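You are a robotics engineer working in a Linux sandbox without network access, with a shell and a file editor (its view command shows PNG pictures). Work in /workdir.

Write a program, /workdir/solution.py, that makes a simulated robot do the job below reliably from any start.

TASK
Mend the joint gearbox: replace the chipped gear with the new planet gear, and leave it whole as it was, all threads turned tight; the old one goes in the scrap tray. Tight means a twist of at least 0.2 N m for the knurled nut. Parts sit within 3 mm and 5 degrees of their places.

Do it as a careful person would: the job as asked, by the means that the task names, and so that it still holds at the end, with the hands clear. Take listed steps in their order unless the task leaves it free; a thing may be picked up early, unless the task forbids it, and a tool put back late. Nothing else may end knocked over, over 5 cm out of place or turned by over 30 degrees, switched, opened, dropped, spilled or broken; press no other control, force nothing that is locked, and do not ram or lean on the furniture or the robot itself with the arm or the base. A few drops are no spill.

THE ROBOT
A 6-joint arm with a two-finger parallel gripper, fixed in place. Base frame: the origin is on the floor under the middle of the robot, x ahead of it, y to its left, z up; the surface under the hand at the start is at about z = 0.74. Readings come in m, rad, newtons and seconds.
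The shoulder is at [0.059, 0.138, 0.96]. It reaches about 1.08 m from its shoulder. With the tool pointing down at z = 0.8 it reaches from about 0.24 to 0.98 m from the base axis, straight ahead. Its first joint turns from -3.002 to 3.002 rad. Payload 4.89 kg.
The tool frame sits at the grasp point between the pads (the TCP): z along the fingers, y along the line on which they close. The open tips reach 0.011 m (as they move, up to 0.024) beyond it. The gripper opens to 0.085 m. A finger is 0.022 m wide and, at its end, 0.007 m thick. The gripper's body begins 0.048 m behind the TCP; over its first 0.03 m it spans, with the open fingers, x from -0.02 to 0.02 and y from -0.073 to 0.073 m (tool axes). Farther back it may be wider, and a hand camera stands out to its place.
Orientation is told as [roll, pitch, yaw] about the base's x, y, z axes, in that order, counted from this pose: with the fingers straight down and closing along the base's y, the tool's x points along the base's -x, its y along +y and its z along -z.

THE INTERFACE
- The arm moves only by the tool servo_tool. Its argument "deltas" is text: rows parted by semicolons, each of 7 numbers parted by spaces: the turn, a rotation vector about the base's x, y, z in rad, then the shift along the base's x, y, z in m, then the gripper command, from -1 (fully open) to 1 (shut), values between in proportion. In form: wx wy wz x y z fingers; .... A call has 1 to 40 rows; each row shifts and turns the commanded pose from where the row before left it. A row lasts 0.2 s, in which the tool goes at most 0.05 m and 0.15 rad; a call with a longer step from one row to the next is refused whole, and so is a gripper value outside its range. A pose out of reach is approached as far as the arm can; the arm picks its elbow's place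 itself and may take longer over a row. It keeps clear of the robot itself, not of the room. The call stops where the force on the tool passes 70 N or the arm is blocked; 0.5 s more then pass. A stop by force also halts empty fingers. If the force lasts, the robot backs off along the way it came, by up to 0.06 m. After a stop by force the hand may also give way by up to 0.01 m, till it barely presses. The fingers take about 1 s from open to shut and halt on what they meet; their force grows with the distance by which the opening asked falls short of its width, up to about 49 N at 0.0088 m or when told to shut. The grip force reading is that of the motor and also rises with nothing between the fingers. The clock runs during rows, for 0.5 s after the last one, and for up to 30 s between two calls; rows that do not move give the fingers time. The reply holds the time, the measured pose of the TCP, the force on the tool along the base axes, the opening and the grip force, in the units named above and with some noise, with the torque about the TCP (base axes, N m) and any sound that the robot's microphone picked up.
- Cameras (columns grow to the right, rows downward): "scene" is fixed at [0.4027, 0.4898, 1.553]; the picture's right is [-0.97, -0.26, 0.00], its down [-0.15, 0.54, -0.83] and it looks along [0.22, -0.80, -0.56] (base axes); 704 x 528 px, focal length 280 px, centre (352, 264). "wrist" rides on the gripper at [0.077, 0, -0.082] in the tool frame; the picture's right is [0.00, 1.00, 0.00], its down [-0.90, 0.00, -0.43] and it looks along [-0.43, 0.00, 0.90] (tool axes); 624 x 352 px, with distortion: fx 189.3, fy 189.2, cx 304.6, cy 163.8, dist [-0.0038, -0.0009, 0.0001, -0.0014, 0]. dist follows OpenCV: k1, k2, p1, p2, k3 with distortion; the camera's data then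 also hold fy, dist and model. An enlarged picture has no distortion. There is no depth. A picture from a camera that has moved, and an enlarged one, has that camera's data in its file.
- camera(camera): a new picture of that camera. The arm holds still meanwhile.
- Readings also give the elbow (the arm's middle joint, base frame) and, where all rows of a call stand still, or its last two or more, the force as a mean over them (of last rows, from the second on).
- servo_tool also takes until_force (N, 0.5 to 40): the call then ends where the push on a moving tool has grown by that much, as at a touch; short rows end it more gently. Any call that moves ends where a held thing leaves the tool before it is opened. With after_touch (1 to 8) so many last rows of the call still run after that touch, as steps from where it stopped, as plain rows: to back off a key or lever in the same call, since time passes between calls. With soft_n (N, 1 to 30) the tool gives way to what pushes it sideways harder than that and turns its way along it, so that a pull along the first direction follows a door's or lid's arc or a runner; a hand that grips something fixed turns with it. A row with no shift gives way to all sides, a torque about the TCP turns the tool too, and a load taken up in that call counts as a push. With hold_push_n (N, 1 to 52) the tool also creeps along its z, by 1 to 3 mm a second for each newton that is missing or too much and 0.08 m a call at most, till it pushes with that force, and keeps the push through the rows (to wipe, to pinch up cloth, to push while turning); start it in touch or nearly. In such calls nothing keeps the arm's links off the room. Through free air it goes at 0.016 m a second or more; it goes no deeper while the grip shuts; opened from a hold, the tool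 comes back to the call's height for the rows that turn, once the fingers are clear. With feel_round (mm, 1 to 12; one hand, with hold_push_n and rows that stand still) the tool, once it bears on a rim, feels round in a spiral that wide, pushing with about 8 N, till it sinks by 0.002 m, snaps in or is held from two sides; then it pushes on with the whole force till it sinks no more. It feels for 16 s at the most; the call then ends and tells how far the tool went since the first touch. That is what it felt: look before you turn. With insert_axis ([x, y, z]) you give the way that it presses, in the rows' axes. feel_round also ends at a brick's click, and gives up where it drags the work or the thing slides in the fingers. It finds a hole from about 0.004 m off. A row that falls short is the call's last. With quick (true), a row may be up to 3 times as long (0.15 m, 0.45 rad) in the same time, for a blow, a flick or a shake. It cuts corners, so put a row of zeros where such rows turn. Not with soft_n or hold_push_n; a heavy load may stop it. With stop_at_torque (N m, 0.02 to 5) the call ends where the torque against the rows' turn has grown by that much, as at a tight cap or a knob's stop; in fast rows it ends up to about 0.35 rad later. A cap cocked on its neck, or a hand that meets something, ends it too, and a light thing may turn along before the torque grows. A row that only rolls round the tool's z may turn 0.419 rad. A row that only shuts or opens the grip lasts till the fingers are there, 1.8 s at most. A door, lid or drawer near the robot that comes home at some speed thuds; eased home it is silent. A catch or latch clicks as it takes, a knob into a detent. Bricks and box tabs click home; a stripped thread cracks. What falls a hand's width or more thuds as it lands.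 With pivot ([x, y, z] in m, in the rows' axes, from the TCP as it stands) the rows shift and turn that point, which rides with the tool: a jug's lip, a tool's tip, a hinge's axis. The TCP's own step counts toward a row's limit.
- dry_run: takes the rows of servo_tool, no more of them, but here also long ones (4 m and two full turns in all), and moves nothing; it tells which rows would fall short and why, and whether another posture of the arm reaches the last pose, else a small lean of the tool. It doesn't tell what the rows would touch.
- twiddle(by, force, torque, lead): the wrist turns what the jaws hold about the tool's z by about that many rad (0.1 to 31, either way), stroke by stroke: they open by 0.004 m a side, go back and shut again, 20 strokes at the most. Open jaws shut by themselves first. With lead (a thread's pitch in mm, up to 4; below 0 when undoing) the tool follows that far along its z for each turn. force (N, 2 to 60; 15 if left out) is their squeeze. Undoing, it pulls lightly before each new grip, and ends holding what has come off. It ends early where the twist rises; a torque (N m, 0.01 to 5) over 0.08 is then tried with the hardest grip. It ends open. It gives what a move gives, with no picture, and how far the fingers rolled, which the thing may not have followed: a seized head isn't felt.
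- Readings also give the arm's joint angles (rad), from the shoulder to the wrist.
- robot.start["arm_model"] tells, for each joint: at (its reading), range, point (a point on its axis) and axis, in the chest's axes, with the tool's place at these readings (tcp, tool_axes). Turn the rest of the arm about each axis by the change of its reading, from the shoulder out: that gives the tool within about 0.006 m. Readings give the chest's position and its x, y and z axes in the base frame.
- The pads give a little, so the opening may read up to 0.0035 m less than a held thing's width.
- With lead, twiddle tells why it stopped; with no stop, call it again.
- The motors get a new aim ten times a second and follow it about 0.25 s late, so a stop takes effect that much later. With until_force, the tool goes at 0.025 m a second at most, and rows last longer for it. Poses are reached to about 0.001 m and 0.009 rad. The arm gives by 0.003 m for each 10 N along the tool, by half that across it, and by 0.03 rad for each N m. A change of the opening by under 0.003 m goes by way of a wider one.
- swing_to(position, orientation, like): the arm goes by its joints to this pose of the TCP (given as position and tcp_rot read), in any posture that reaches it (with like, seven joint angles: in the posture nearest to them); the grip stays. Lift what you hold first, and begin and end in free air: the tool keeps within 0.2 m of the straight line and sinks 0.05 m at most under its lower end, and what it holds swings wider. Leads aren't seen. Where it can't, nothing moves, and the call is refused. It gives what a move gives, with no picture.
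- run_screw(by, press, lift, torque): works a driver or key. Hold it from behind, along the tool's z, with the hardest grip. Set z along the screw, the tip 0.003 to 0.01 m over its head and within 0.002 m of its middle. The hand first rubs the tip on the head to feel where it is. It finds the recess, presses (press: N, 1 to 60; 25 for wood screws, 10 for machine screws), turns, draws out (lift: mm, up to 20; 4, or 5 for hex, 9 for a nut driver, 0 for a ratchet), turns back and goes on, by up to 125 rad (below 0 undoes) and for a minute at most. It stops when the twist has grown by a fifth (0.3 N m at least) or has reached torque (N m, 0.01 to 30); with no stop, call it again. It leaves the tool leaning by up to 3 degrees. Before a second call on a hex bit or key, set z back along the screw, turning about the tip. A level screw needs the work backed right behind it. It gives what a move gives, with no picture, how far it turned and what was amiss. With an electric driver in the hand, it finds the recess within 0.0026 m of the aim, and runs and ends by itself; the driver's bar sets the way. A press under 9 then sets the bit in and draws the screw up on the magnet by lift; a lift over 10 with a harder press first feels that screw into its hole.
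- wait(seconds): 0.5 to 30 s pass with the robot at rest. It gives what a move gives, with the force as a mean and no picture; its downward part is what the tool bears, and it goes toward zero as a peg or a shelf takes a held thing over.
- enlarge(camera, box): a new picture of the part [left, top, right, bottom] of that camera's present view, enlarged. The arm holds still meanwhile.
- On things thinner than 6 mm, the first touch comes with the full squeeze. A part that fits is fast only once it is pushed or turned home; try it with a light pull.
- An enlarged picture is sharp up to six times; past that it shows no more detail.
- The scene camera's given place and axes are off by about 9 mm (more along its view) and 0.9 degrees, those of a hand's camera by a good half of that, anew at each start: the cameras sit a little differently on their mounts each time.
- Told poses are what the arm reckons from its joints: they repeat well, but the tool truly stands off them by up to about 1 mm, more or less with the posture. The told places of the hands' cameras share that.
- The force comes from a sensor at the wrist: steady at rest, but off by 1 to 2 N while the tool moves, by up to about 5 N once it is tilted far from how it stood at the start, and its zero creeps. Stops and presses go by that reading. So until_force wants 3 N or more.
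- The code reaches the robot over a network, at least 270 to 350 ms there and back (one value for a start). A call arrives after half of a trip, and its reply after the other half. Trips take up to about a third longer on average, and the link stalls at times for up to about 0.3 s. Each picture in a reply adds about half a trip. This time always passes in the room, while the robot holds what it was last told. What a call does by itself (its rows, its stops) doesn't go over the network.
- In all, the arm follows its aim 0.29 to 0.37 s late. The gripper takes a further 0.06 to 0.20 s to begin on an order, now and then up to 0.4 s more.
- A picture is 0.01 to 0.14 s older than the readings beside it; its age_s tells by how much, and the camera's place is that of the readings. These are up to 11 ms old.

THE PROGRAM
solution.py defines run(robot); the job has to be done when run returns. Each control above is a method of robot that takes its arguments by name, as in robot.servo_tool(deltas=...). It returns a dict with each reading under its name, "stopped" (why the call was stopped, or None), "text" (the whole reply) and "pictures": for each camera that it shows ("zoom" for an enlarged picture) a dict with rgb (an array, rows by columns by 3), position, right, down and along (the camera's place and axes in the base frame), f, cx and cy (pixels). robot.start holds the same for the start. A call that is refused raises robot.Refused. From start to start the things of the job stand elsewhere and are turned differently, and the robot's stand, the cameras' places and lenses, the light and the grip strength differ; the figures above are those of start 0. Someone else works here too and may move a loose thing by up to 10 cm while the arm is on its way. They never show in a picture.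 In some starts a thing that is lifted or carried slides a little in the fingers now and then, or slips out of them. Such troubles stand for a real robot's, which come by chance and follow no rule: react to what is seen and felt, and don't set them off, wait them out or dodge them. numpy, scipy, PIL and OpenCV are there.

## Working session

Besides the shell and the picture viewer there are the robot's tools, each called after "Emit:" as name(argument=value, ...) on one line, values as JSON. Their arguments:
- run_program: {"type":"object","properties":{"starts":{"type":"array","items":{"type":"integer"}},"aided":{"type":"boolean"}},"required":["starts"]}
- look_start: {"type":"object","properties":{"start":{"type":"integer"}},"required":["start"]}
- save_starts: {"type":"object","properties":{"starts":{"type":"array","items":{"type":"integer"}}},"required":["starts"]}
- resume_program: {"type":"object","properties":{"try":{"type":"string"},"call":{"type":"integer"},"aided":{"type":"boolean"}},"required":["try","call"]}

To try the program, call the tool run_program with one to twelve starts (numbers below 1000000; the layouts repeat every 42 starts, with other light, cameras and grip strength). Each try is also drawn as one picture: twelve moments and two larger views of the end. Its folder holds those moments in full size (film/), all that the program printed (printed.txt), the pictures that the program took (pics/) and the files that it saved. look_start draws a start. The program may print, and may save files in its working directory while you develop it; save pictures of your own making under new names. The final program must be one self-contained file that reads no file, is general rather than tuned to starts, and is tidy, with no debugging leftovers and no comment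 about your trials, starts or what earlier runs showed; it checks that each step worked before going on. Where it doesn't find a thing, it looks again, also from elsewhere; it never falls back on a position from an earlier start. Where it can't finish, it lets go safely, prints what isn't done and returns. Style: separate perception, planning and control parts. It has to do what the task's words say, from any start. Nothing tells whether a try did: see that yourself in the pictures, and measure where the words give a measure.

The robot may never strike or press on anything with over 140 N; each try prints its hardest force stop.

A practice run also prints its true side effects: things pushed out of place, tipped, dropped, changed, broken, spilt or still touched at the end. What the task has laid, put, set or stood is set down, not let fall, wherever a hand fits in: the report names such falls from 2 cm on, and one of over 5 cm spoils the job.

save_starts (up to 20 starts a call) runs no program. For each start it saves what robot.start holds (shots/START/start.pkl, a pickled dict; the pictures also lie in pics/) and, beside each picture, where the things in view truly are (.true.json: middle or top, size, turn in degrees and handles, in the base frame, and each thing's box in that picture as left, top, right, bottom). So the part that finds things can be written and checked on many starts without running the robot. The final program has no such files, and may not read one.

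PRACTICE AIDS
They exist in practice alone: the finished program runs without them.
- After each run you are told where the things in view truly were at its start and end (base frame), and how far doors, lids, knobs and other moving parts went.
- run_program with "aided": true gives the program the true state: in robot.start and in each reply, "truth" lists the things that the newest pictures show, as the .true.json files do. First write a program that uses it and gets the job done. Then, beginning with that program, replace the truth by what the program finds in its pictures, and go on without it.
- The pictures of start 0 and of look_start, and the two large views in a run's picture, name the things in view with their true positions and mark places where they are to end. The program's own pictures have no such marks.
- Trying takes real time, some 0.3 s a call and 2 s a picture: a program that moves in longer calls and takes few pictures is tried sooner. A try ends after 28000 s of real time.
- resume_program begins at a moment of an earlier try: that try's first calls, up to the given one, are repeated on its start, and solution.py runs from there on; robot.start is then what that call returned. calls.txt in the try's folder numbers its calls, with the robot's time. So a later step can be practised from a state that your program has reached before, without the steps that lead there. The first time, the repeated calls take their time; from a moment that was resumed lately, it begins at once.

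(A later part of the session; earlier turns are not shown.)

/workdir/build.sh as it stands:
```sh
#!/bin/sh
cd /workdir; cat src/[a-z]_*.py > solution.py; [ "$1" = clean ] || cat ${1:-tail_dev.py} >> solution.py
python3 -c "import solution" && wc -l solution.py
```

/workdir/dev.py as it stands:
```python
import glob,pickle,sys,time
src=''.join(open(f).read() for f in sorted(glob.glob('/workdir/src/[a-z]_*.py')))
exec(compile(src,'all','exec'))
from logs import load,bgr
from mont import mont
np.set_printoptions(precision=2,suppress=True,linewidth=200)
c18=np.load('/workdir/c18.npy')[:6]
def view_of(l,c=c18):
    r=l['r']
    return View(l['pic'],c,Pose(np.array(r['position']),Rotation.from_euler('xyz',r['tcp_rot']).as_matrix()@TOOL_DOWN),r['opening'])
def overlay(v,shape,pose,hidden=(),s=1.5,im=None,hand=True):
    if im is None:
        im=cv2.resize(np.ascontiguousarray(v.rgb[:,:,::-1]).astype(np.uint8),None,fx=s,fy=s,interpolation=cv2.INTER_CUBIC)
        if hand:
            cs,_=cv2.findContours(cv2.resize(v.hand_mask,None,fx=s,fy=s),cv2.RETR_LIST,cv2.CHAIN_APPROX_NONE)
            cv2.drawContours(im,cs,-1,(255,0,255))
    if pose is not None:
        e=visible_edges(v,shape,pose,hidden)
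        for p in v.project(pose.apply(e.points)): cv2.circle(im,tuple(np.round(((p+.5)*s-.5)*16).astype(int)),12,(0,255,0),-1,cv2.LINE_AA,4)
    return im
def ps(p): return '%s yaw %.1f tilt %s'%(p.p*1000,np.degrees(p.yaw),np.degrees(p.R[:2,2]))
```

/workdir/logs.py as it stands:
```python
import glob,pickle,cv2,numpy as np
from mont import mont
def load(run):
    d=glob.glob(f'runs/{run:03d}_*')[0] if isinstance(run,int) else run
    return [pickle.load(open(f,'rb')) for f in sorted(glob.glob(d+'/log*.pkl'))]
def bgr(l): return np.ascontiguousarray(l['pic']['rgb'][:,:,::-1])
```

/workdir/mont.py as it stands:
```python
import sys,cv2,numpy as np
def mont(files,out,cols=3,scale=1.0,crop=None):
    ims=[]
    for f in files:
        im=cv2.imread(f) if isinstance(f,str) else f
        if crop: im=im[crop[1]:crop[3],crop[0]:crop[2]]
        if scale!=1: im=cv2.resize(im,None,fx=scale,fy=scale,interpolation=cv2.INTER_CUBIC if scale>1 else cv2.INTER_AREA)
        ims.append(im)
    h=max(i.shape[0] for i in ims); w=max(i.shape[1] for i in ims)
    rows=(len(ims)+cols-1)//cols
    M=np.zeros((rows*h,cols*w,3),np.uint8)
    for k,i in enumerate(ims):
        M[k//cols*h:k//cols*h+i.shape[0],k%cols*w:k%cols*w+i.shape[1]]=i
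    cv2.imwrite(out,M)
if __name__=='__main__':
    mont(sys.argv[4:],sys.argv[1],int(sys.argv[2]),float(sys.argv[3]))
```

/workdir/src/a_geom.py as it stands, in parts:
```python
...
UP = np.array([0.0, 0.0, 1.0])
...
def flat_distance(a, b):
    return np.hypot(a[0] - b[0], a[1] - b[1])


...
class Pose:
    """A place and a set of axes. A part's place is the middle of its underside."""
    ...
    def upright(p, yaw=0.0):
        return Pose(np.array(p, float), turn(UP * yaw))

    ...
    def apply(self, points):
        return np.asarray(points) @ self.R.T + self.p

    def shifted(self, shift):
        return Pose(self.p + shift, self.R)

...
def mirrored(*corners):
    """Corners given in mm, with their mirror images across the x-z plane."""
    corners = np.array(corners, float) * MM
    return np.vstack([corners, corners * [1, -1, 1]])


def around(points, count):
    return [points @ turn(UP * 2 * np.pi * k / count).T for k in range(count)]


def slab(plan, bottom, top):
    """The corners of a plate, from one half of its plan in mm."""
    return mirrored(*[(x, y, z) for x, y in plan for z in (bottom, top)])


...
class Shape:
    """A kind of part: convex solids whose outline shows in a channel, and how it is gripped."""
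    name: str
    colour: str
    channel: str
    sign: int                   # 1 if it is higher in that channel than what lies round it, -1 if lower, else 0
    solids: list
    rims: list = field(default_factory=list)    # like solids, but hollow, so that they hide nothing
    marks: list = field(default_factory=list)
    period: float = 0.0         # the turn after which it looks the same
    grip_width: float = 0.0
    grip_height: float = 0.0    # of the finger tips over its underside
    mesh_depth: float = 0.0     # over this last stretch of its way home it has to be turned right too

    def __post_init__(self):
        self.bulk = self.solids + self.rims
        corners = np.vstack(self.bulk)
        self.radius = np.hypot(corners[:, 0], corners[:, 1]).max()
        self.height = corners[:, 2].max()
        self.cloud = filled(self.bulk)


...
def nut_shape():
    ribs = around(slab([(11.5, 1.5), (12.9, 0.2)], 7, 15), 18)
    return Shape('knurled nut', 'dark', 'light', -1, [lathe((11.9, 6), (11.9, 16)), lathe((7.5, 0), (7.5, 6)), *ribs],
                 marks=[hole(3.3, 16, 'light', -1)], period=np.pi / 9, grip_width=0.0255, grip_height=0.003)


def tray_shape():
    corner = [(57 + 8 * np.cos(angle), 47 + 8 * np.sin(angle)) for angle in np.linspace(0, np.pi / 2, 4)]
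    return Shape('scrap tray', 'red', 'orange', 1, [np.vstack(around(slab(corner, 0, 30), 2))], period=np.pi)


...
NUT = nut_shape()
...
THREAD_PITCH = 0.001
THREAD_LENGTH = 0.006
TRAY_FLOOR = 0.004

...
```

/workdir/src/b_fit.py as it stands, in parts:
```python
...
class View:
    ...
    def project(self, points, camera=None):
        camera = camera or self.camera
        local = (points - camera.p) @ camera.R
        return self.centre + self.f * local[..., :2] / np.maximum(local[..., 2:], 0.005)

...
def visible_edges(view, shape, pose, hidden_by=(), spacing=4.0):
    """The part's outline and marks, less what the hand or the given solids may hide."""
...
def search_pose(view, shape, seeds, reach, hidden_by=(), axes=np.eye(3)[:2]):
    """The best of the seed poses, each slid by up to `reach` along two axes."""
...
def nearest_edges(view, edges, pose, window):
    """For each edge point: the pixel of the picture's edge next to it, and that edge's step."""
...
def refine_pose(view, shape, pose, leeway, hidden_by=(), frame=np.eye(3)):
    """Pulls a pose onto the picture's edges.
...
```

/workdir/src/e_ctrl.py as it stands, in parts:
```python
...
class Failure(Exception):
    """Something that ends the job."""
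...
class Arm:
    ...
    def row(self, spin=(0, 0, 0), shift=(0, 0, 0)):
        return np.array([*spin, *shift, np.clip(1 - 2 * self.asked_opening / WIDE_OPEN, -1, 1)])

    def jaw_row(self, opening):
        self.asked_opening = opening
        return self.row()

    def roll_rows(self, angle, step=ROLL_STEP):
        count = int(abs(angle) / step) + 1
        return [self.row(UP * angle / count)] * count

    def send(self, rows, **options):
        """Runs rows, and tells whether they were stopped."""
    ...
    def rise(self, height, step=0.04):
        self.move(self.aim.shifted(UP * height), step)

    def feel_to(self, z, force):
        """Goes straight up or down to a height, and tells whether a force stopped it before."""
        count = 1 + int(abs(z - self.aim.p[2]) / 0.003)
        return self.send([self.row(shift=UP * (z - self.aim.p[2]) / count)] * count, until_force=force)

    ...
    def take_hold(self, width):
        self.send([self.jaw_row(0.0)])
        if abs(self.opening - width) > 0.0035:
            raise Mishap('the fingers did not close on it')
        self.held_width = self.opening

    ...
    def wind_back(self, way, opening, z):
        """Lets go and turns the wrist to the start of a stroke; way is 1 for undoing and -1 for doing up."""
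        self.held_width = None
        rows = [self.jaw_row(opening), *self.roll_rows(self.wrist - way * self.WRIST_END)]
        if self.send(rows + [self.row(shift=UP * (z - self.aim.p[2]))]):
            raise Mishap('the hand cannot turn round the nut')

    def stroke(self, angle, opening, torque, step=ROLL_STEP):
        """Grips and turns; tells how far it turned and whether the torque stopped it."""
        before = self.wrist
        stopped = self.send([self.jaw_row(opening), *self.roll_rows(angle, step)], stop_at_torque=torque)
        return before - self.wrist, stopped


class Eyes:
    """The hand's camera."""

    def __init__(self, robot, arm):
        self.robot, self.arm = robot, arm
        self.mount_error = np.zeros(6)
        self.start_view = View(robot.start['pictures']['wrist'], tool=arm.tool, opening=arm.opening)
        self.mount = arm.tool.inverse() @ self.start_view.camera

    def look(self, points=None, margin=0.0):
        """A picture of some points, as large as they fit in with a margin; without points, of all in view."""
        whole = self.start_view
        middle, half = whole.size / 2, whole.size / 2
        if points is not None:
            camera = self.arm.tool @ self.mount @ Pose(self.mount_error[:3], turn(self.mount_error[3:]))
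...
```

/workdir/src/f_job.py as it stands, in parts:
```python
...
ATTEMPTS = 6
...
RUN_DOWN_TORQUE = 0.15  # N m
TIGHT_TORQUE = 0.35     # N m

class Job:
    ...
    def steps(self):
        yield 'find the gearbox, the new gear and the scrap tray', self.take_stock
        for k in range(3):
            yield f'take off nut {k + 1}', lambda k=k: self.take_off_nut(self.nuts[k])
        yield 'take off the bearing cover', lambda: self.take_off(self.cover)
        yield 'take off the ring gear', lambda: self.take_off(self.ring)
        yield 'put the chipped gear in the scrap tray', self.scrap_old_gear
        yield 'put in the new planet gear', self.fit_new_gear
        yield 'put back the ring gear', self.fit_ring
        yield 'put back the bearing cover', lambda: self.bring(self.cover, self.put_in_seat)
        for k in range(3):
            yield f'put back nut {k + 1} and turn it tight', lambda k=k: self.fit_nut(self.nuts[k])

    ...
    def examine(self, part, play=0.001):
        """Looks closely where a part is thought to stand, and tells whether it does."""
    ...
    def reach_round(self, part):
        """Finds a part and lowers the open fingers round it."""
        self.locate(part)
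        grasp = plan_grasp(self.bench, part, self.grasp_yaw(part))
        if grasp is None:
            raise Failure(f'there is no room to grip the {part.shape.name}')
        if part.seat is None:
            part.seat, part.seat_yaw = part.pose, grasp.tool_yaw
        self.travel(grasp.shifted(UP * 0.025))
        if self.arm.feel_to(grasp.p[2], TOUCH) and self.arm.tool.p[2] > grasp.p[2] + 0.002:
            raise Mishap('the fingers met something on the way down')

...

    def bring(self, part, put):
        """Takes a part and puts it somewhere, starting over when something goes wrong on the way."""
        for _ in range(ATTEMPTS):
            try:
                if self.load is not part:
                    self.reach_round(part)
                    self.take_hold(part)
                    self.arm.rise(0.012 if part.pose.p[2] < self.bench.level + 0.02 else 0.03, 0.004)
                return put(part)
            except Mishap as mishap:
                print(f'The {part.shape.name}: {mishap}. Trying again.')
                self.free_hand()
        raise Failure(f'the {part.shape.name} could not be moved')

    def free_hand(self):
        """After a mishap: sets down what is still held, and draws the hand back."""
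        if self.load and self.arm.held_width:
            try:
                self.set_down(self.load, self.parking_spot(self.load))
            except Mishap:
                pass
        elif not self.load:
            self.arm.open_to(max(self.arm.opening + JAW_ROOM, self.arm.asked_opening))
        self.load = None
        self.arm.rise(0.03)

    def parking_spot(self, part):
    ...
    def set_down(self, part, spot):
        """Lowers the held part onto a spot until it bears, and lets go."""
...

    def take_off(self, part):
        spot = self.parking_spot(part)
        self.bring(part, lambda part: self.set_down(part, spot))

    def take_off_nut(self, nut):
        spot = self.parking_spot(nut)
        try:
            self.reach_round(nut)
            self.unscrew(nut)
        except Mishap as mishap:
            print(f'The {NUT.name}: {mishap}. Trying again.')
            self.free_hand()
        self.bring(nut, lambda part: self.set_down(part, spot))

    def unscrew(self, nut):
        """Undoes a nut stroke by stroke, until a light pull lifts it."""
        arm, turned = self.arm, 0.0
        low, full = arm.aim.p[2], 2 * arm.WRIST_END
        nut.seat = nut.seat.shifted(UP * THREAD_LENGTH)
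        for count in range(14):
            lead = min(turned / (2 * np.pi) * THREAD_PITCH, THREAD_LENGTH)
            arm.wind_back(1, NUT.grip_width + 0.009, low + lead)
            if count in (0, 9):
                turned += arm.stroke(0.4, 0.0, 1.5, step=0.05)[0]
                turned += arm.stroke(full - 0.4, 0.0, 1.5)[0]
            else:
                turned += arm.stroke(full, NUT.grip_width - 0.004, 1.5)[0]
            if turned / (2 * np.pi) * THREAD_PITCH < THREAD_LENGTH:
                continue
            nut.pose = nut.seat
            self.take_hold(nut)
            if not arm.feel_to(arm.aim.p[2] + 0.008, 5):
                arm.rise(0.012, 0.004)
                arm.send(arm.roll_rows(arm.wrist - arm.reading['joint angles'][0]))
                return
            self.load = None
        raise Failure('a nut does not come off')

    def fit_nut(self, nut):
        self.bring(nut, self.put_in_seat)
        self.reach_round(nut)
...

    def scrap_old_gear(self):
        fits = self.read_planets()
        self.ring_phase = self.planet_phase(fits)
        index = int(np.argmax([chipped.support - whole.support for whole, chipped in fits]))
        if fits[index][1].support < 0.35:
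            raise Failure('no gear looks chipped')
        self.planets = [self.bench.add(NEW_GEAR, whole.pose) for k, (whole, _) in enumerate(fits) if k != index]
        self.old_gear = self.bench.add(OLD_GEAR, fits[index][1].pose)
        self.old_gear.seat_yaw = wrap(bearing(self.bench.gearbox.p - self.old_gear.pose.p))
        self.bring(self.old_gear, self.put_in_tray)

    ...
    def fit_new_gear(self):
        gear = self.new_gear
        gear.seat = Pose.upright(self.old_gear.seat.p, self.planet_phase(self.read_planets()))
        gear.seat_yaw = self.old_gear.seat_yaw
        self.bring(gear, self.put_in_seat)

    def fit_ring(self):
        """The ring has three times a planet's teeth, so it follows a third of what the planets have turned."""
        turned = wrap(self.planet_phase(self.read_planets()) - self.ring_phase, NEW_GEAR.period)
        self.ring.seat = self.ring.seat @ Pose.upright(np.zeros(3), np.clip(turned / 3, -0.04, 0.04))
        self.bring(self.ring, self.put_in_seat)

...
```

View /workdir/v/tray.png

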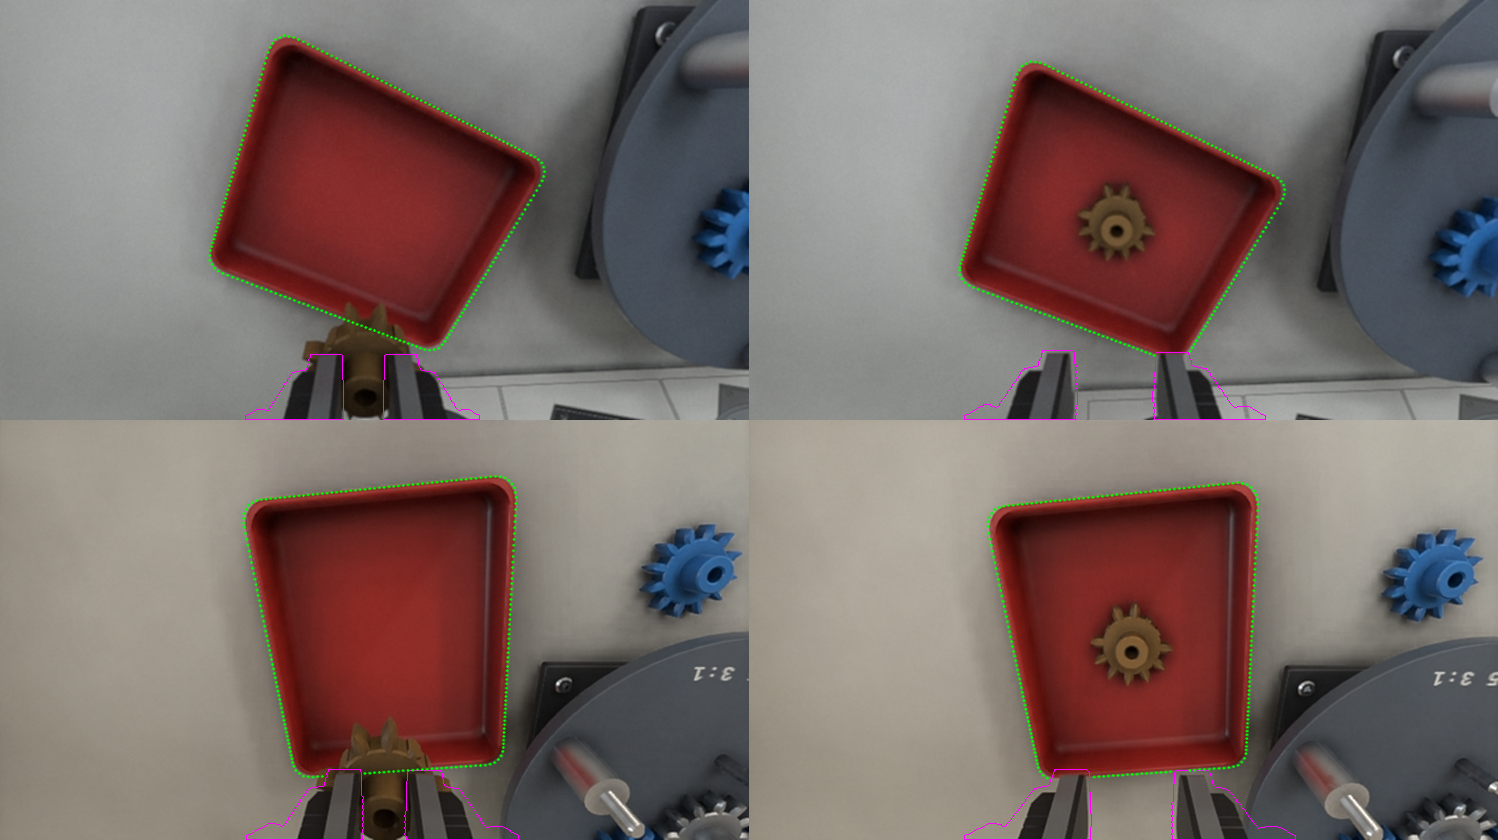

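```bash
cd /workdir && cat > tune2.py <<'E'
from dev import *
def cost(v,sh,pose,lee):
    f=refine_pose(v,sh,pose,lee)
    e=visible_edges(v,sh,f.pose); t,s=nearest_edges(v,e,f.pose,4)
    m=np.sum((v.project(f.pose.apply(e.points))-t)*e.normals,1)
    return np.mean(np.where(s>0.025,np.log1p(m**2),2.5)),f
def tune(make,x0,cases,lee,steps,rounds=4,reach=0.004,extra=None):
    views=[view_of(l,l['c']) for l,_,_ in cases]
    poses=[search_pose(v,make(*x0),[Pose.upright(p,np.radians(y))],reach) for v,(l,p,y) in zip(views,cases)]
    def total(x):
        sh=make(*x)
        r=[cost(v,sh,p,lee) for v,p in zip(views,poses)]
        return np.mean([c+(extra(f,cs) if extra else 0) for (c,f),cs in zip(r,cases)]),[f for _,f in r]
    x=np.array(x0,float); best,fits=total(x); steps=np.array(steps,float)
    for r in range(rounds):
        for i in range(len(x)):
            for s in (1,-1):
                moved=False
                while True:
                    y=x.copy(); y[i]+=s*steps[i]; c,f=total(y)
                    if c<best-1e-4: x,best,fits,moved=y,c,f,True
                    else: break
                if moved: break
        poses[:]=[f.pose for f in fits]
        print(r,best,x,flush=True)
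        if r%2: steps/=2
    for f,(l,p,_) in zip(fits,cases): print(l['tag'],ps(f.pose),'%.2f'%f.support,(f.pose.p-p)*1000)
    return x
if __name__=='__main__':
    cases=[]
    for run in ('runs/009_start1','runs/009_start12'):
        L=load(run)
        for n in (11,14,16,24,25):
            l=L[n]; t=[x for x in l['truth'] if x['name']=='scrap'][0]
            cases.append((l,np.array([t['top'][0],t['top'][1],0.74]),t['yaw']))
    def make(a,b,r,h,tp):
        def lay(a,b,z): return mirrored(*[(a-r + r * np.cos(angle), b-r + r * np.sin(angle),z) for angle in np.linspace(0, np.pi / 2, 4)])
        return Shape('scrap tray', 'red', 'orange', 1, [np.vstack(around(np.vstack([lay(a,b,h),lay(a-tp,b-tp,0)]), 2))], period=np.pi)
    tune(make,[65,55,8,28,0],cases,[.005,.005,0,0,0,.1],[1,1,1,2,1],reach=0.012,extra=lambda f,c:0.05*np.linalg.norm(f.pose.p-c[1])*1000)
E
python3 tune2.py
```

```text
0 0.5725829880621485 [65. 55. 10. 28.  3.]
1 0.5630682659552612 [65. 55.  9. 28.  4.]
2 0.5313334608722574 [65.  55.   9.5 28.   4. ]
3 0.44927651909318866 [65.  55.  10.  28.   6.5]
overview<take_stock<<module> [771.44  -8.99 740.  ] yaw -113.4 tilt [0. 0.] 0.66 [ 8.44 -1.99  0.  ]
overview<parking_spot<take_off_nut [765.42  -5.82 740.  ] yaw -113.4 tilt [0. 0.] 0.72 [2.42 1.18 0.  ]
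overview<parking_spot<take_off_nut [763.88  -5.44 740.  ] yaw -113.0 tilt [0. 0.] 0.78 [0.88 1.56 0.  ]
find_tray<put_in_tray<bring [762.8   -6.56 740.  ] yaw -113.4 tilt [0. 0.] 0.94 [-0.2   0.44  0.  ]
find_tray<put_in_tray<bring [762.99  -6.82 740.  ] yaw -113.5 tilt [0. 0.] 1.00 [-0.01  0.18  0.  ]
overview<take_stock<<module> [611.54  79.77 740.  ] yaw -175.2 tilt [0. 0.] 1.00 [-0.46 -0.23  0.  ]
overview<parking_spot<take_off_nut [611.43  79.59 740.  ] yaw -175.0 tilt [0. 0.] 1.00 [-0.57 -0.41  0.  ]
overview<parking_spot<take_off_nut [611.52  79.5  740.  ] yaw -175.3 tilt [0. 0.] 1.00 [-0.48 -0.5   0.  ]
find_tray<put_in_tray<bring [613.05  80.04 740.  ] yaw -175.1 tilt [0. 0.] 0.93 [1.05 0.04 0.  ]
find_tray<put_in_tray<bring [613.18  80.08 740.  ] yaw -175.1 tilt [0. 0.] 1.00 [1.18 0.08 0.  ]
```

```bash
cd /workdir && python3 - <<'E'
import re
def sub(path,old,new,cnt=1):
    s=open(path).read(); assert s.count(old)>=1,(path,old); open(path,'w').write(s.replace(old,new,cnt))
g='src/a_geom.py'
sub(g,'''    corner = [(57 + 8 * np.cos(angle), 47 + 8 * np.sin(angle)) for angle in np.linspace(0, np.pi / 2, 4)]
    return Shape('scrap tray', 'red', 'orange', 1, [np.vstack(around(slab(corner, 0, 30), 2))], period=np.pi)''',
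'''    end = mirrored(*[(55 + radius * np.cos(angle), 45 + radius * np.sin(angle), z)
                     for radius, z in ((3.5, 0), (10, 28)) for angle in np.linspace(0, np.pi / 2, 4)])
    return Shape('scrap tray', 'red', 'orange', 1, [np.vstack(around(end, 2))], period=np.pi)''')
sub(g,'''    mesh_depth: float = 0.0     # over this last stretch of its way home it has to be turned right too
''','''    mesh_depth: float = 0.0     # over this last stretch of its way home it has to be turned right too
    thread: float = 0.0         # this last stretch of its way home is screwed
''')
sub(g,"period=np.pi / 9, grip_width=0.0255, grip_height=0.003)","period=np.pi / 9, grip_width=0.0255, grip_height=0.003,\n                 thread=0.006)")
sub(g,"THREAD_LENGTH = 0.006\n","")
j='src/f_job.py'
s=open(j).read()
a=s.index('    def bring(self'); b=s.index('    def free_hand')
s=s[:a]+'''    def pick_up(self, part):
        self.reach_round(part)
        if part.shape.thread and flat_distance(part.pose.p, part.seat.p) < 0.004:
            return self.unscrew(part)
        self.take_hold(part)
        self.arm.rise(0.012 if part.pose.p[2] < self.bench.level + 0.02 else 0.03, 0.004)

    def persist(self, part, *actions):
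        """Does things with a part, starting over when something goes wrong on the way."""
        for _ in range(ATTEMPTS):
            try:
                for action in actions:
                    action(part)
                return
            except Mishap as mishap:
                print(f'The {part.shape.name}: {mishap}. Trying again.')
                self.free_hand()
        raise Failure(f'too much went wrong with the {part.shape.name}')

'''+s[b:]
a=s.index('    def take_off(self'); b=s.index('    def scrap_old_gear')
s=s[:a]+'''    def take_off(self, part):
        spot = self.parking_spot(part)
        self.persist(part, self.pick_up, lambda part: self.set_down(part, spot))

    def unscrew(self, nut):
        """Undoes a nut stroke by stroke, until a light pull lifts it."""
        arm, full = self.arm, 2 * self.arm.WRIST_END
        grip_level = arm.aim.p[2] - nut.pose.p[2]
        for count in range(14):
            if nut.pose.p[2] > nut.seat.p[2] - 0.0001:
                self.take_hold(nut)
                if not arm.feel_to(arm.aim.p[2] + 0.008, 5):
                    arm.rise(0.012, 0.004)
                    arm.send(arm.roll_rows(arm.wrist - arm.reading['joint angles'][0]))
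                    return
                self.load = None
            arm.wind_back(1, NUT.grip_width + 0.009, nut.pose.p[2] + grip_level)
            if count in (0, 9):
                turned = arm.stroke(0.4, 0.0, 1.5, step=0.05)[0] + arm.stroke(full - 0.4, 0.0, 1.5)[0]
            else:
                turned = arm.stroke(full, NUT.grip_width - 0.004, 1.5)[0]
            nut.pose = nut.pose.shifted(UP * min(turned / (2 * np.pi) * THREAD_PITCH, nut.seat.p[2] - nut.pose.p[2]))
        raise Failure('a nut does not come off')

    def fit_nut(self, nut):
        self.persist(nut, self.pick_up, self.put_in_seat)
        self.persist(nut, self.reach_round, self.screw_down)

    def screw_down(self, nut):
        """Runs a nut down with a light grip, which cannot overtighten it, and tightens it with a firm one."""
        arm, full = self.arm, 2 * self.arm.WRIST_END
        grip_level = arm.aim.p[2] - nut.pose.p[2]
        home = nut.seat.shifted(-UP * NUT.thread)
        for count in range(14):
            arm.wind_back(-1, NUT.grip_width + 0.009, nut.pose.p[2] + grip_level)
            if count == 0:
                arm.send([arm.jaw_row(NUT.grip_width - 0.004), arm.row(shift=-UP * 0.001)])
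            turned, stopped = arm.stroke(-full, NUT.grip_width - 0.004, RUN_DOWN_TORQUE)
            nut.pose = nut.pose.shifted(UP * max(turned / (2 * np.pi) * THREAD_PITCH, home.p[2] - nut.pose.p[2]))
            if (stopped or count >= 8) and arm.tighten(NUT.grip_width + 0.009, TIGHT_TORQUE):
                break
        else:
            raise Failure('a nut does not come tight')
        nut.pose = home
        if not self.examine(nut, play=0.003) or abs(nut.pose.p[2] - home.p[2]) > 0.002:
            raise Failure('a nut is tight before it is down')

'''+s[b:]
s=s.replace("lambda k=k: self.take_off_nut(self.nuts[k])","lambda k=k: self.take_off(self.nuts[k])")
s=s.replace("lambda: self.bring(self.cover, self.put_in_seat)","lambda: self.persist(self.cover, self.pick_up, self.put_in_seat)")
s=s.replace("self.bring(self.old_gear, self.put_in_tray)","self.persist(self.old_gear, self.pick_up, self.put_in_tray)")
s=s.replace("self.bring(gear, self.put_in_seat)","self.persist(gear, self.pick_up, self.put_in_seat)")
s=s.replace("self.bring(self.ring, self.put_in_seat)","self.persist(self.ring, self.pick_up, self.put_in_seat)")
s=s.replace("part.seat, part.seat_yaw = part.pose, grasp.tool_yaw","part.seat, part.seat_yaw = part.pose.shifted(UP * part.shape.thread), grasp.tool_yaw")
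s=s.replace("TIGHT_TORQUE = 0.35     # N m","TIGHT_TORQUE = 0.28     # N m")
assert 'bring' not in s
open(j,'w').write(s)
sub('src/e_ctrl.py','''        return before - self.wrist, stopped
''','''        return before - self.wrist, stopped

    def tighten(self, opening, torque):
        """Turns on in small steps with the hardest grip; tells whether the twist has stood at `torque` again and again.

        The pads ride over a knurl's ribs, so that one high reading would prove little.
        """
        self.send([self.jaw_row(opening), *self.roll_rows(self.wrist - self.reading['joint angles'][0] + 1.2)])
        zero, twists = self.reading['torque'][2], []
        self.send([self.jaw_row(0.0)])
        for _ in range(36):
            self.send(self.roll_rows(-0.09, 0.031), stop_at_torque=0.7)
            twists.append(self.reading['torque'][2] - zero)
            if twists[-1] > 2.5 * torque or sum(twist > torque for twist in twists) == 7:
                return True
        return False
''')
E
./build.sh
```

```text
1312 solution.py
```

Emit:
run_program(starts=[0,2,3,4,5,6,7,8,9,10,11,18], aided=true)

```text
start 0: the program ran to its end; ended at 895 s after 386 calls; force stops 0; side effects: none; picture: runs/011_start0/film.png
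truly, at the start (base frame, m): sun gear middle [0.79, 0.077, 0.809], turned -90.0 degrees; planet gear middle [0.723, 0.193, 0.751], turned 63.0 degrees; planet gear middle [0.808, 0.109, 0.809], turned -75.0 degrees; ring gear middle [0.79, 0.077, 0.831], turned -90.0 degrees; bearing cover middle [0.807, 0.077, 0.843], turned -90.0 degrees; knurled nut middle [0.869, 0.077, 0.848], turned -90.0 degrees; knurled nut middle [0.75, 0.146, 0.848], turned -90.0 degrees; knurled nut middle [0.75, 0.009, 0.848], turned -90.0 degrees; chipped gear middle [0.754, 0.076, 0.809], turned -75.0 degrees; scrap top [0.785, -0.228, 0.744], turned -90.0 degrees
truly, at the end (base frame, m): sun gear middle [0.79, 0.077, 0.809], turned -90.0 degrees; planet gear middle [0.754, 0.078, 0.809], turned 105.0 degrees; planet gear middle [0.808, 0.046, 0.809], turned -75.0 degrees; planet gear middle [0.808, 0.109, 0.809], turned -75.0 degrees; ring gear middle [0.79, 0.078, 0.831], turned -90.0 degrees; bearing cover middle [0.807, 0.078, 0.843], turned -90.0 degrees; knurled nut middle [0.869, 0.077, 0.848], turned -166.0 degrees; knurled nut middle [0.751, 0.146, 0.848], turned -171.0 degrees; knurled nut middle [0.75, 0.009, 0.848], turned -144.0 degrees; chipped gear middle [0.786, -0.228, 0.755], turned -75.0 degrees; scrap top [0.785, -0.228, 0.744], turned -90.0 degrees; scrap tray middle [0.785, -0.228, 0.755], turned -90.0 degrees
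 F [-0.4 -0.6 -0.1] Tz 0.01 o25.5/18 
#366 t858 wind_back<screw_down<persist [750.5   9.7 867.9] [  0.   -0.1 152.9] F [-0.1 -0.1  0.1] Tz 0.0 o34.7/0 
#367 t861 stroke<screw_down<persist [750.3   9.1 866.8] [  0.   -0.1 -69.1] F [-0.2  0.1  0. ] Tz -0.18 o25.5/17 stopped in row 13: the torque grew by the amount asked; the commanded pose is now the measured one
#368 t864 tighten<screw_down<persist [750.4   9.3 867. ] [ 0.2 -0.2 69.7] F [ 0.4 -0.5  0. ] Tz -0.02 o34.7/0 
#369 t866 tighten<screw_down<persist [750.5   9.4 867.1] [ 0.1 -0.2 69.6] F [-1.2  1.   2.4] Tz 0.01 o25.5/49 
#370 t867 tighten<screw_down<persist [750.5   9.3 867.1] [ 0.1 -0.2 64.9] F [ 2.4 -1.1  0.2] Tz 0.26 o25.5/48 
#371 t869 tighten<screw_down<persist [750.5   9.3 867. ] [ 0.1 -0.2 60.1] F [ 1.4 -0.5  0.4] Tz 0.38 o25.5/49 
#372 t871 tighten<screw_down<persist [750.5   9.3 867. ] [ 0.1 -0.3 55. ] F [-1.8  0.   2.1] Tz 0.54 o25.5/49 
#373 t872 tighten<screw_down<persist [750.5   9.3 866.9] [ 0.1 -0.2 50. ] F [-1.4 -0.4  1.6] Tz 0.55 o25.5/48 
#374 t875 tighten<screw_down<persist [750.6   9.4 866.5] [ 0.1 -0.2 44.2] F [-1.2 -0.1  0.5] Tz 0.3 o25.5/48 
#375 t877 tighten<screw_down<persist [750.7   9.4 866.3] [ 0.  -0.3 39.2] F [ 2.4  0.4 -1.9] Tz 0.33 o25.9/49 
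#376 t878 tighten<screw_down<persist [750.8   9.6 866. ] [ 0.  -0.3 33.9] F [ 0.8 -0.6 -2.2] Tz 0.23 o25.5/49 
#377 t880 tighten<screw_down<persist [750.5   9.4 866. ] [ 0.  -0.3 28.5] F [ 0.3 -0.9 -1.9] Tz 0.19 o25.5/48 
#378 t882 tighten<screw_down<persist [750.8   9.6 866. ] [ 0.1 -0.3 23.5] F [ 0.3 -0.5 -0.8] Tz 0.14 o25.2/49 
#379 t883 tighten<screw_down<persist [750.5   9.4 866. ] [ 0.1 -0.4 18.9] F [ 2.3 -0.4 -1.5] Tz 0.47 o25.2/49 
#380 t885 tighten<screw_down<persist [750.6   9.4 866. ] [ 0.1 -0.1 13.7] F [-0.6  0.4 -1.3] Tz 0.51 o25.5/49 
#381 t888 open_to<examine<screw_down [750.7   9.1 867. ] [ 0.1 -0.1 12.7] F [-0.1 -0.2  0.3] Tz 0.01 o38.1/0 
#382 t889 rise<travel<examine [750.6   9.2 892.3] [ 0.1 -0.1 12.7] F [-0.2 -0.5  0.1] Tz -0.02 o38.1/0 
#383 t890 travel<examine<screw_down [750.2   9.3 902.3] [ 0.1 -0.1  0.4] F [-0.2 -0.3 -0.2] Tz -0.02 o38.1/0 
   L53 fit_standing knurled nut [750.7   9.6 840.7] y5.9 t[0. 0.] S0.93 d [ 0.1 -0.   0. ] TRUE [750.   9.] z0.84 y-144.0 t0
The gearbox is mended.
#385 t893 open_to<withdraw<<module> [750.3   9.3 902.6] [ 0.1 -0.1  0.4] F [-0.1 -0.2  0. ] Tz -0.01 o50.0/0 
#386 t895 travel<withdraw<<module> [ 650.5   77.5 1041.3] [-0.1 -0.1  0.4] F [ 0.3 -0.3  0.1] Tz -0.02 o50.0/0

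start 2: the program ran to its end; ended at 42 s after 28 calls; force stops 0; side effects: none; picture: runs/011_start2/film.png
truly, at the start (base frame, m): sun gear middle [0.79, 0.077, 0.809], turned -90.0 degrees; planet gear middle [0.808, 0.109, 0.809], turned -75.0 degrees; ring gear middle [0.79, 0.077, 0.831], turned -90.0 degrees; bearing cover middle [0.807, 0.077, 0.843], turned -90.0 degrees; knurled nut middle [0.869, 0.077, 0.848], turned -90.0 degrees; knurled nut middle [0.75, 0.146, 0.848], turned -90.0 degrees; knurled nut middle [0.75, 0.009, 0.848], turned -90.0 degrees; chipped gear middle [0.754, 0.076, 0.809], turned -75.0 degrees; scrap top [0.741, -0.159, 0.744], turned 175.0 degrees
truly, at the end (base frame, m): sun gear middle [0.79, 0.077, 0.809], turned -90.0 degrees; planet gear middle [0.915, 0.039, 0.751], turned 23.0 degrees; planet gear middle [0.808, 0.046, 0.809], turned -75.0 degrees; planet gear middle [0.808, 0.109, 0.809], turned -75.0 degrees; ring gear middle [0.79, 0.077, 0.831], turned -90.0 degrees; bearing cover middle [0.807, 0.077, 0.843], turned -90.0 degrees; knurled nut middle [0.869, 0.077, 0.848], turned -90.0 degrees; knurled nut middle [0.75, 0.146, 0.848], turned -90.0 degrees; knurled nut middle [0.75, 0.009, 0.848], turned -90.0 degrees; chipped gear middle [0.754, 0.076, 0.809], turned -75.0 degrees; scrap top [0.741, -0.159, 0.744], turned 175.0 degrees; scrap tray middle [0.741, -0.159, 0.755], turned 175.0 degrees
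03 o85.2/0 
#18 t29 take_stock<<module><_run_code [786.8  74.4 903.9] [-0.1  0.1  0. ] F [-0.2 -0.7  0.1] Tz 0.01 o85.2/0 
   L3 fit_standing ring hub [791.6  74.1 797.7] y0.0 t[0. 0.] S0.73 d [ 4.  -0.3 -0.3] 
   L4 fit_standing ring hub [792.3  74.2 799. ] y0.0 t[0. 0.] S0.95 d [ 4.6 -0.2  1. ] 
   L5 fit_standing ring hub [793.2  78.6 797.9] y0.0 t[0. 0.] S0.98 d [ 5.6  4.2 -0.1] 
   L6 fit_standing ring hub [791.6  80.7 797.3] y0.0 t[0. 0.] S0.72 d [ 4.   6.3 -0.7] 
   L7 fit_standing ring hub [793.3  75.6 798.1] y0.0 t[0. 0.] S0.73 d [5.7 1.2 0.1] 
   L8 fit_standing ring hub [786.2  75.8 797.4] y0.0 t[0. 0.] S0.71 d [-1.5  1.5 -0.6] 
   L9 fit_standing ring hub [787.2  74.2 797.9] y0.0 t[0. 0.] S0.95 d [-0.4 -0.2 -0.1] 
   L10 fit_standing ring hub [792.4  73.9 797.6] y0.0 t[0. 0.] S0.71 d [ 4.8 -0.4 -0.4] 
CAL (array([  3.1,  -3.9,  -0.5, -10.1,  -0.6,  -4.8]), array([789.9,  77. , 797.3]))
   L11 fit_standing bearing cover [789.7  76.9 831.7] y-0.0 t[0. 0.] S0.71 d [-0.2 -0.   0.3] TRUE [807.  77.] z0.832 y-90.0 t0
#21 t33 travel<overview<take_stock [ 649.1   77.  1069. ] [ 0.2 -0.2  0. ] F [-0.2 -0.2 -0.1] Tz -0.01 o85.2/0 
   L12 fit_standing scrap tray [ 738.1 -157.5  739.4] y-5.0 t[0. 0.] S0.86 d [-4.5  6.1  0. ] TRUE [ 741. -159.] z0.74 y175.0 t0
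#23 t35 travel<overview<take_stock [ 649.9  -73.5 1069.4] [0.4 0.  0.1] F [0.2 0.  0.1] Tz 0.0 o85.2/0 
   L13 fit_standing planet gear [912.2  35.3 739.3] y-18.1 t[0. 0.] S0.30 d [0.  0.8 0. ] TRUE [915.  39.] z0.74 y23.0 t0
   L13 fit_standing scrap tray [ 737.5 -158.6  739.3] y-5.0 t[0. 0.] S1.00 d [-5.1  3.   0. ] TRUE [ 741. -159.] z0.74 y175.0 t0
#25 t38 travel<overview<take_stock [ 649.4  227.2 1069.2] [-0.3  0.   0. ] F [ 0.1 -0.6  0.1] Tz 0.0 o85.2/0 
   L14 fit_standing scrap tray [ 738.2 -157.8  739.4] y-4.5 t[0. 0.] S0.87 d [-4.3  6.9  0. ] 
Stopped: the new gear or the scrap tray is nowhere to be seen. Not done: find the gearbox, the new gear and the scrap tray; take off nut 1; take off nut 2; take off nut 3; take off the bearing cover; take off the ring gear; put the chipped gear in the scrap tray; put in the new planet gear; put back the ring gear; put back the bearing cover; put back nut 1 and turn it tight; put back nut 2 and turn it tight; put back nut 3 and turn it tight.
#27 t40 open_to<withdraw<<module> [ 649.5  226.9 1069.3] [-0.1  0.   0. ] F [ 0.3 -0.4  0.3] Tz -0.01 o85.2/0 
#28 t42 travel<withdraw<<module> [ 649.7   76.7 1039.4] [0. 0. 0.] F [ 0.2 -0.3  0.2] Tz 0.01 o85.2/0

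start 3: the program ran to its end; ended at 916 s after 405 calls; force stops 0; side effects: none; picture: runs/011_start3/film.png
truly, at the start (base frame, m): sun gear middle [0.64, 0.227, 0.809], turned -90.0 degrees; planet gear middle [0.549, 0.118, 0.751], turned -100.0 degrees; planet gear middle [0.658, 0.196, 0.809], turned -75.0 degrees; planet gear middle [0.658, 0.259, 0.809], turned -75.0 degrees; ring gear middle [0.64, 0.228, 0.831], turned -90.0 degrees; bearing cover middle [0.657, 0.227, 0.843], turned -90.0 degrees; knurled nut middle [0.719, 0.227, 0.848], turned -90.0 degrees; knurled nut middle [0.6, 0.296, 0.848], turned -90.0 degrees; knurled nut middle [0.6, 0.159, 0.848], turned -90.0 degrees; chipped gear middle [0.604, 0.226, 0.809], turned -75.0 degrees; scrap top [0.681, 0.019, 0.744], turned -98.0 degrees; scrap tray middle [0.681, 0.019, 0.755], turned -98.0 degrees
truly, at the end (base frame, m): sun gear middle [0.64, 0.227, 0.809], turned -90.0 degrees; planet gear middle [0.604, 0.228, 0.809], turned -105.0 degrees; planet gear middle [0.658, 0.196, 0.809], turned -75.0 degrees; planet gear middle [0.658, 0.259, 0.809], turned -75.0 degrees; ring gear middle [0.64, 0.227, 0.831], turned -90.0 degrees; bearing cover middle [0.658, 0.227, 0.843], turned -90.0 degrees; knurled nut middle [0.719, 0.227, 0.848], turned -177.0 degrees; knurled nut middle [0.6, 0.296, 0.848], turned 173.0 degrees; knurled nut middle [0.6, 0.159, 0.848], turned -179.0 degrees; chipped gear middle [0.682, 0.018, 0.755], turned -72.0 degrees; scrap top [0.681, 0.019, 0.744], turned -98.0 degrees; scrap tray middle [0.681, 0.019, 0.755], turned -98.0 degrees
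 the commanded pose is now the measured one
#384 t881 tighten<screw_down<persist [600.2 159.  866.8] [ 0.3 -0.3 70.8] F [-0.2 -0.2  0.8] Tz 0.01 o34.5/0 
#385 t882 tighten<screw_down<persist [600.4 159.  866.9] [ 0.2 -0.3 70.7] F [ 1.3 -0.3  0.7] Tz 0.03 o25.3/50 
#386 t884 tighten<screw_down<persist [600.4 159.  866.9] [ 0.3 -0.3 65.8] F [-0.6  0.1  1.6] Tz 0.07 o25.3/49 
#387 t886 tighten<screw_down<persist [600.4 159.  866.9] [ 0.3 -0.3 60.6] F [ 0.2 -0.2  0.5] Tz 0.08 o25.3/49 
#388 t887 tighten<screw_down<persist [600.4 159.  866.9] [ 0.4 -0.4 55.5] F [-0.7  0.3  1.1] Tz 0.12 o25.3/50 
#389 t889 tighten<screw_down<persist [600.4 159.  866.9] [ 0.3 -0.4 50.5] F [1.2 0.  0.6] Tz 0.12 o25.3/50 
#390 t890 tighten<screw_down<persist [600.4 158.9 866.9] [ 0.3 -0.4 45.3] F [ 0.1 -0.1  0.8] Tz 0.24 o25.3/50 
#391 t892 tighten<screw_down<persist [600.4 159.  866.8] [ 0.2 -0.4 40.5] F [ 1.5 -0.4  0.8] Tz 0.25 o25.3/50 
#392 t893 tighten<screw_down<persist [600.4 159.  866.8] [ 0.1 -0.4 35.4] F [ 0.2 -0.5  0.6] Tz 0.34 o24.8/50 
#393 t896 tighten<screw_down<persist [600.5 159.  866.7] [ 0.2 -0.2 29.9] F [-0.9  0.7  0.6] Tz 0.32 o25.3/50 
#394 t899 tighten<screw_down<persist [600.6 159.  866.6] [ 0.2 -0.1 24.5] F [ 1.9 -0.6 -4.3] Tz 0.26 o25.3/49 
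#395 t901 tighten<screw_down<persist [600.7 159.  866.6] [ 0.1 -0.1 19.9] F [-0.7 -1.4 -2.8] Tz 0.37 o25.3/50 
#396 t903 tighten<screw_down<persist [600.7 159.  866.6] [ 0.2 -0.2 14.9] F [ 2.4  2.6 -4. ] Tz 0.6 o25.5/50 
#397 t904 tighten<screw_down<persist [600.8 159.  866.5] [ 0.1 -0.2  9.6] F [-0.4 -0.5 -3.5] Tz 0.54 o25.5/50 
#398 t906 tighten<screw_down<persist [600.7 158.9 866.4] [ 0.2 -0.3  4.4] F [ 1.6  1.3 -3.9] Tz 0.42 o26.0/50 
#399 t907 tighten<screw_down<persist [600.7 158.9 866.3] [ 0.2 -0.2 -0.8] F [ 0.2  0.1 -3.9] Tz 0.32 o26.0/50 
#400 t910 open_to<examine<screw_down [600.8 158.9 867.2] [ 0.2 -0.2 -1.5] F [0.1 0.3 0.9] Tz 0.01 o37.3/0 
#401 t911 rise<travel<examine [600.3 158.9 890.9] [ 0.2 -0.2 -1.5] F [-0.1 -0.3  0.2] Tz 0.0 o37.3/0 
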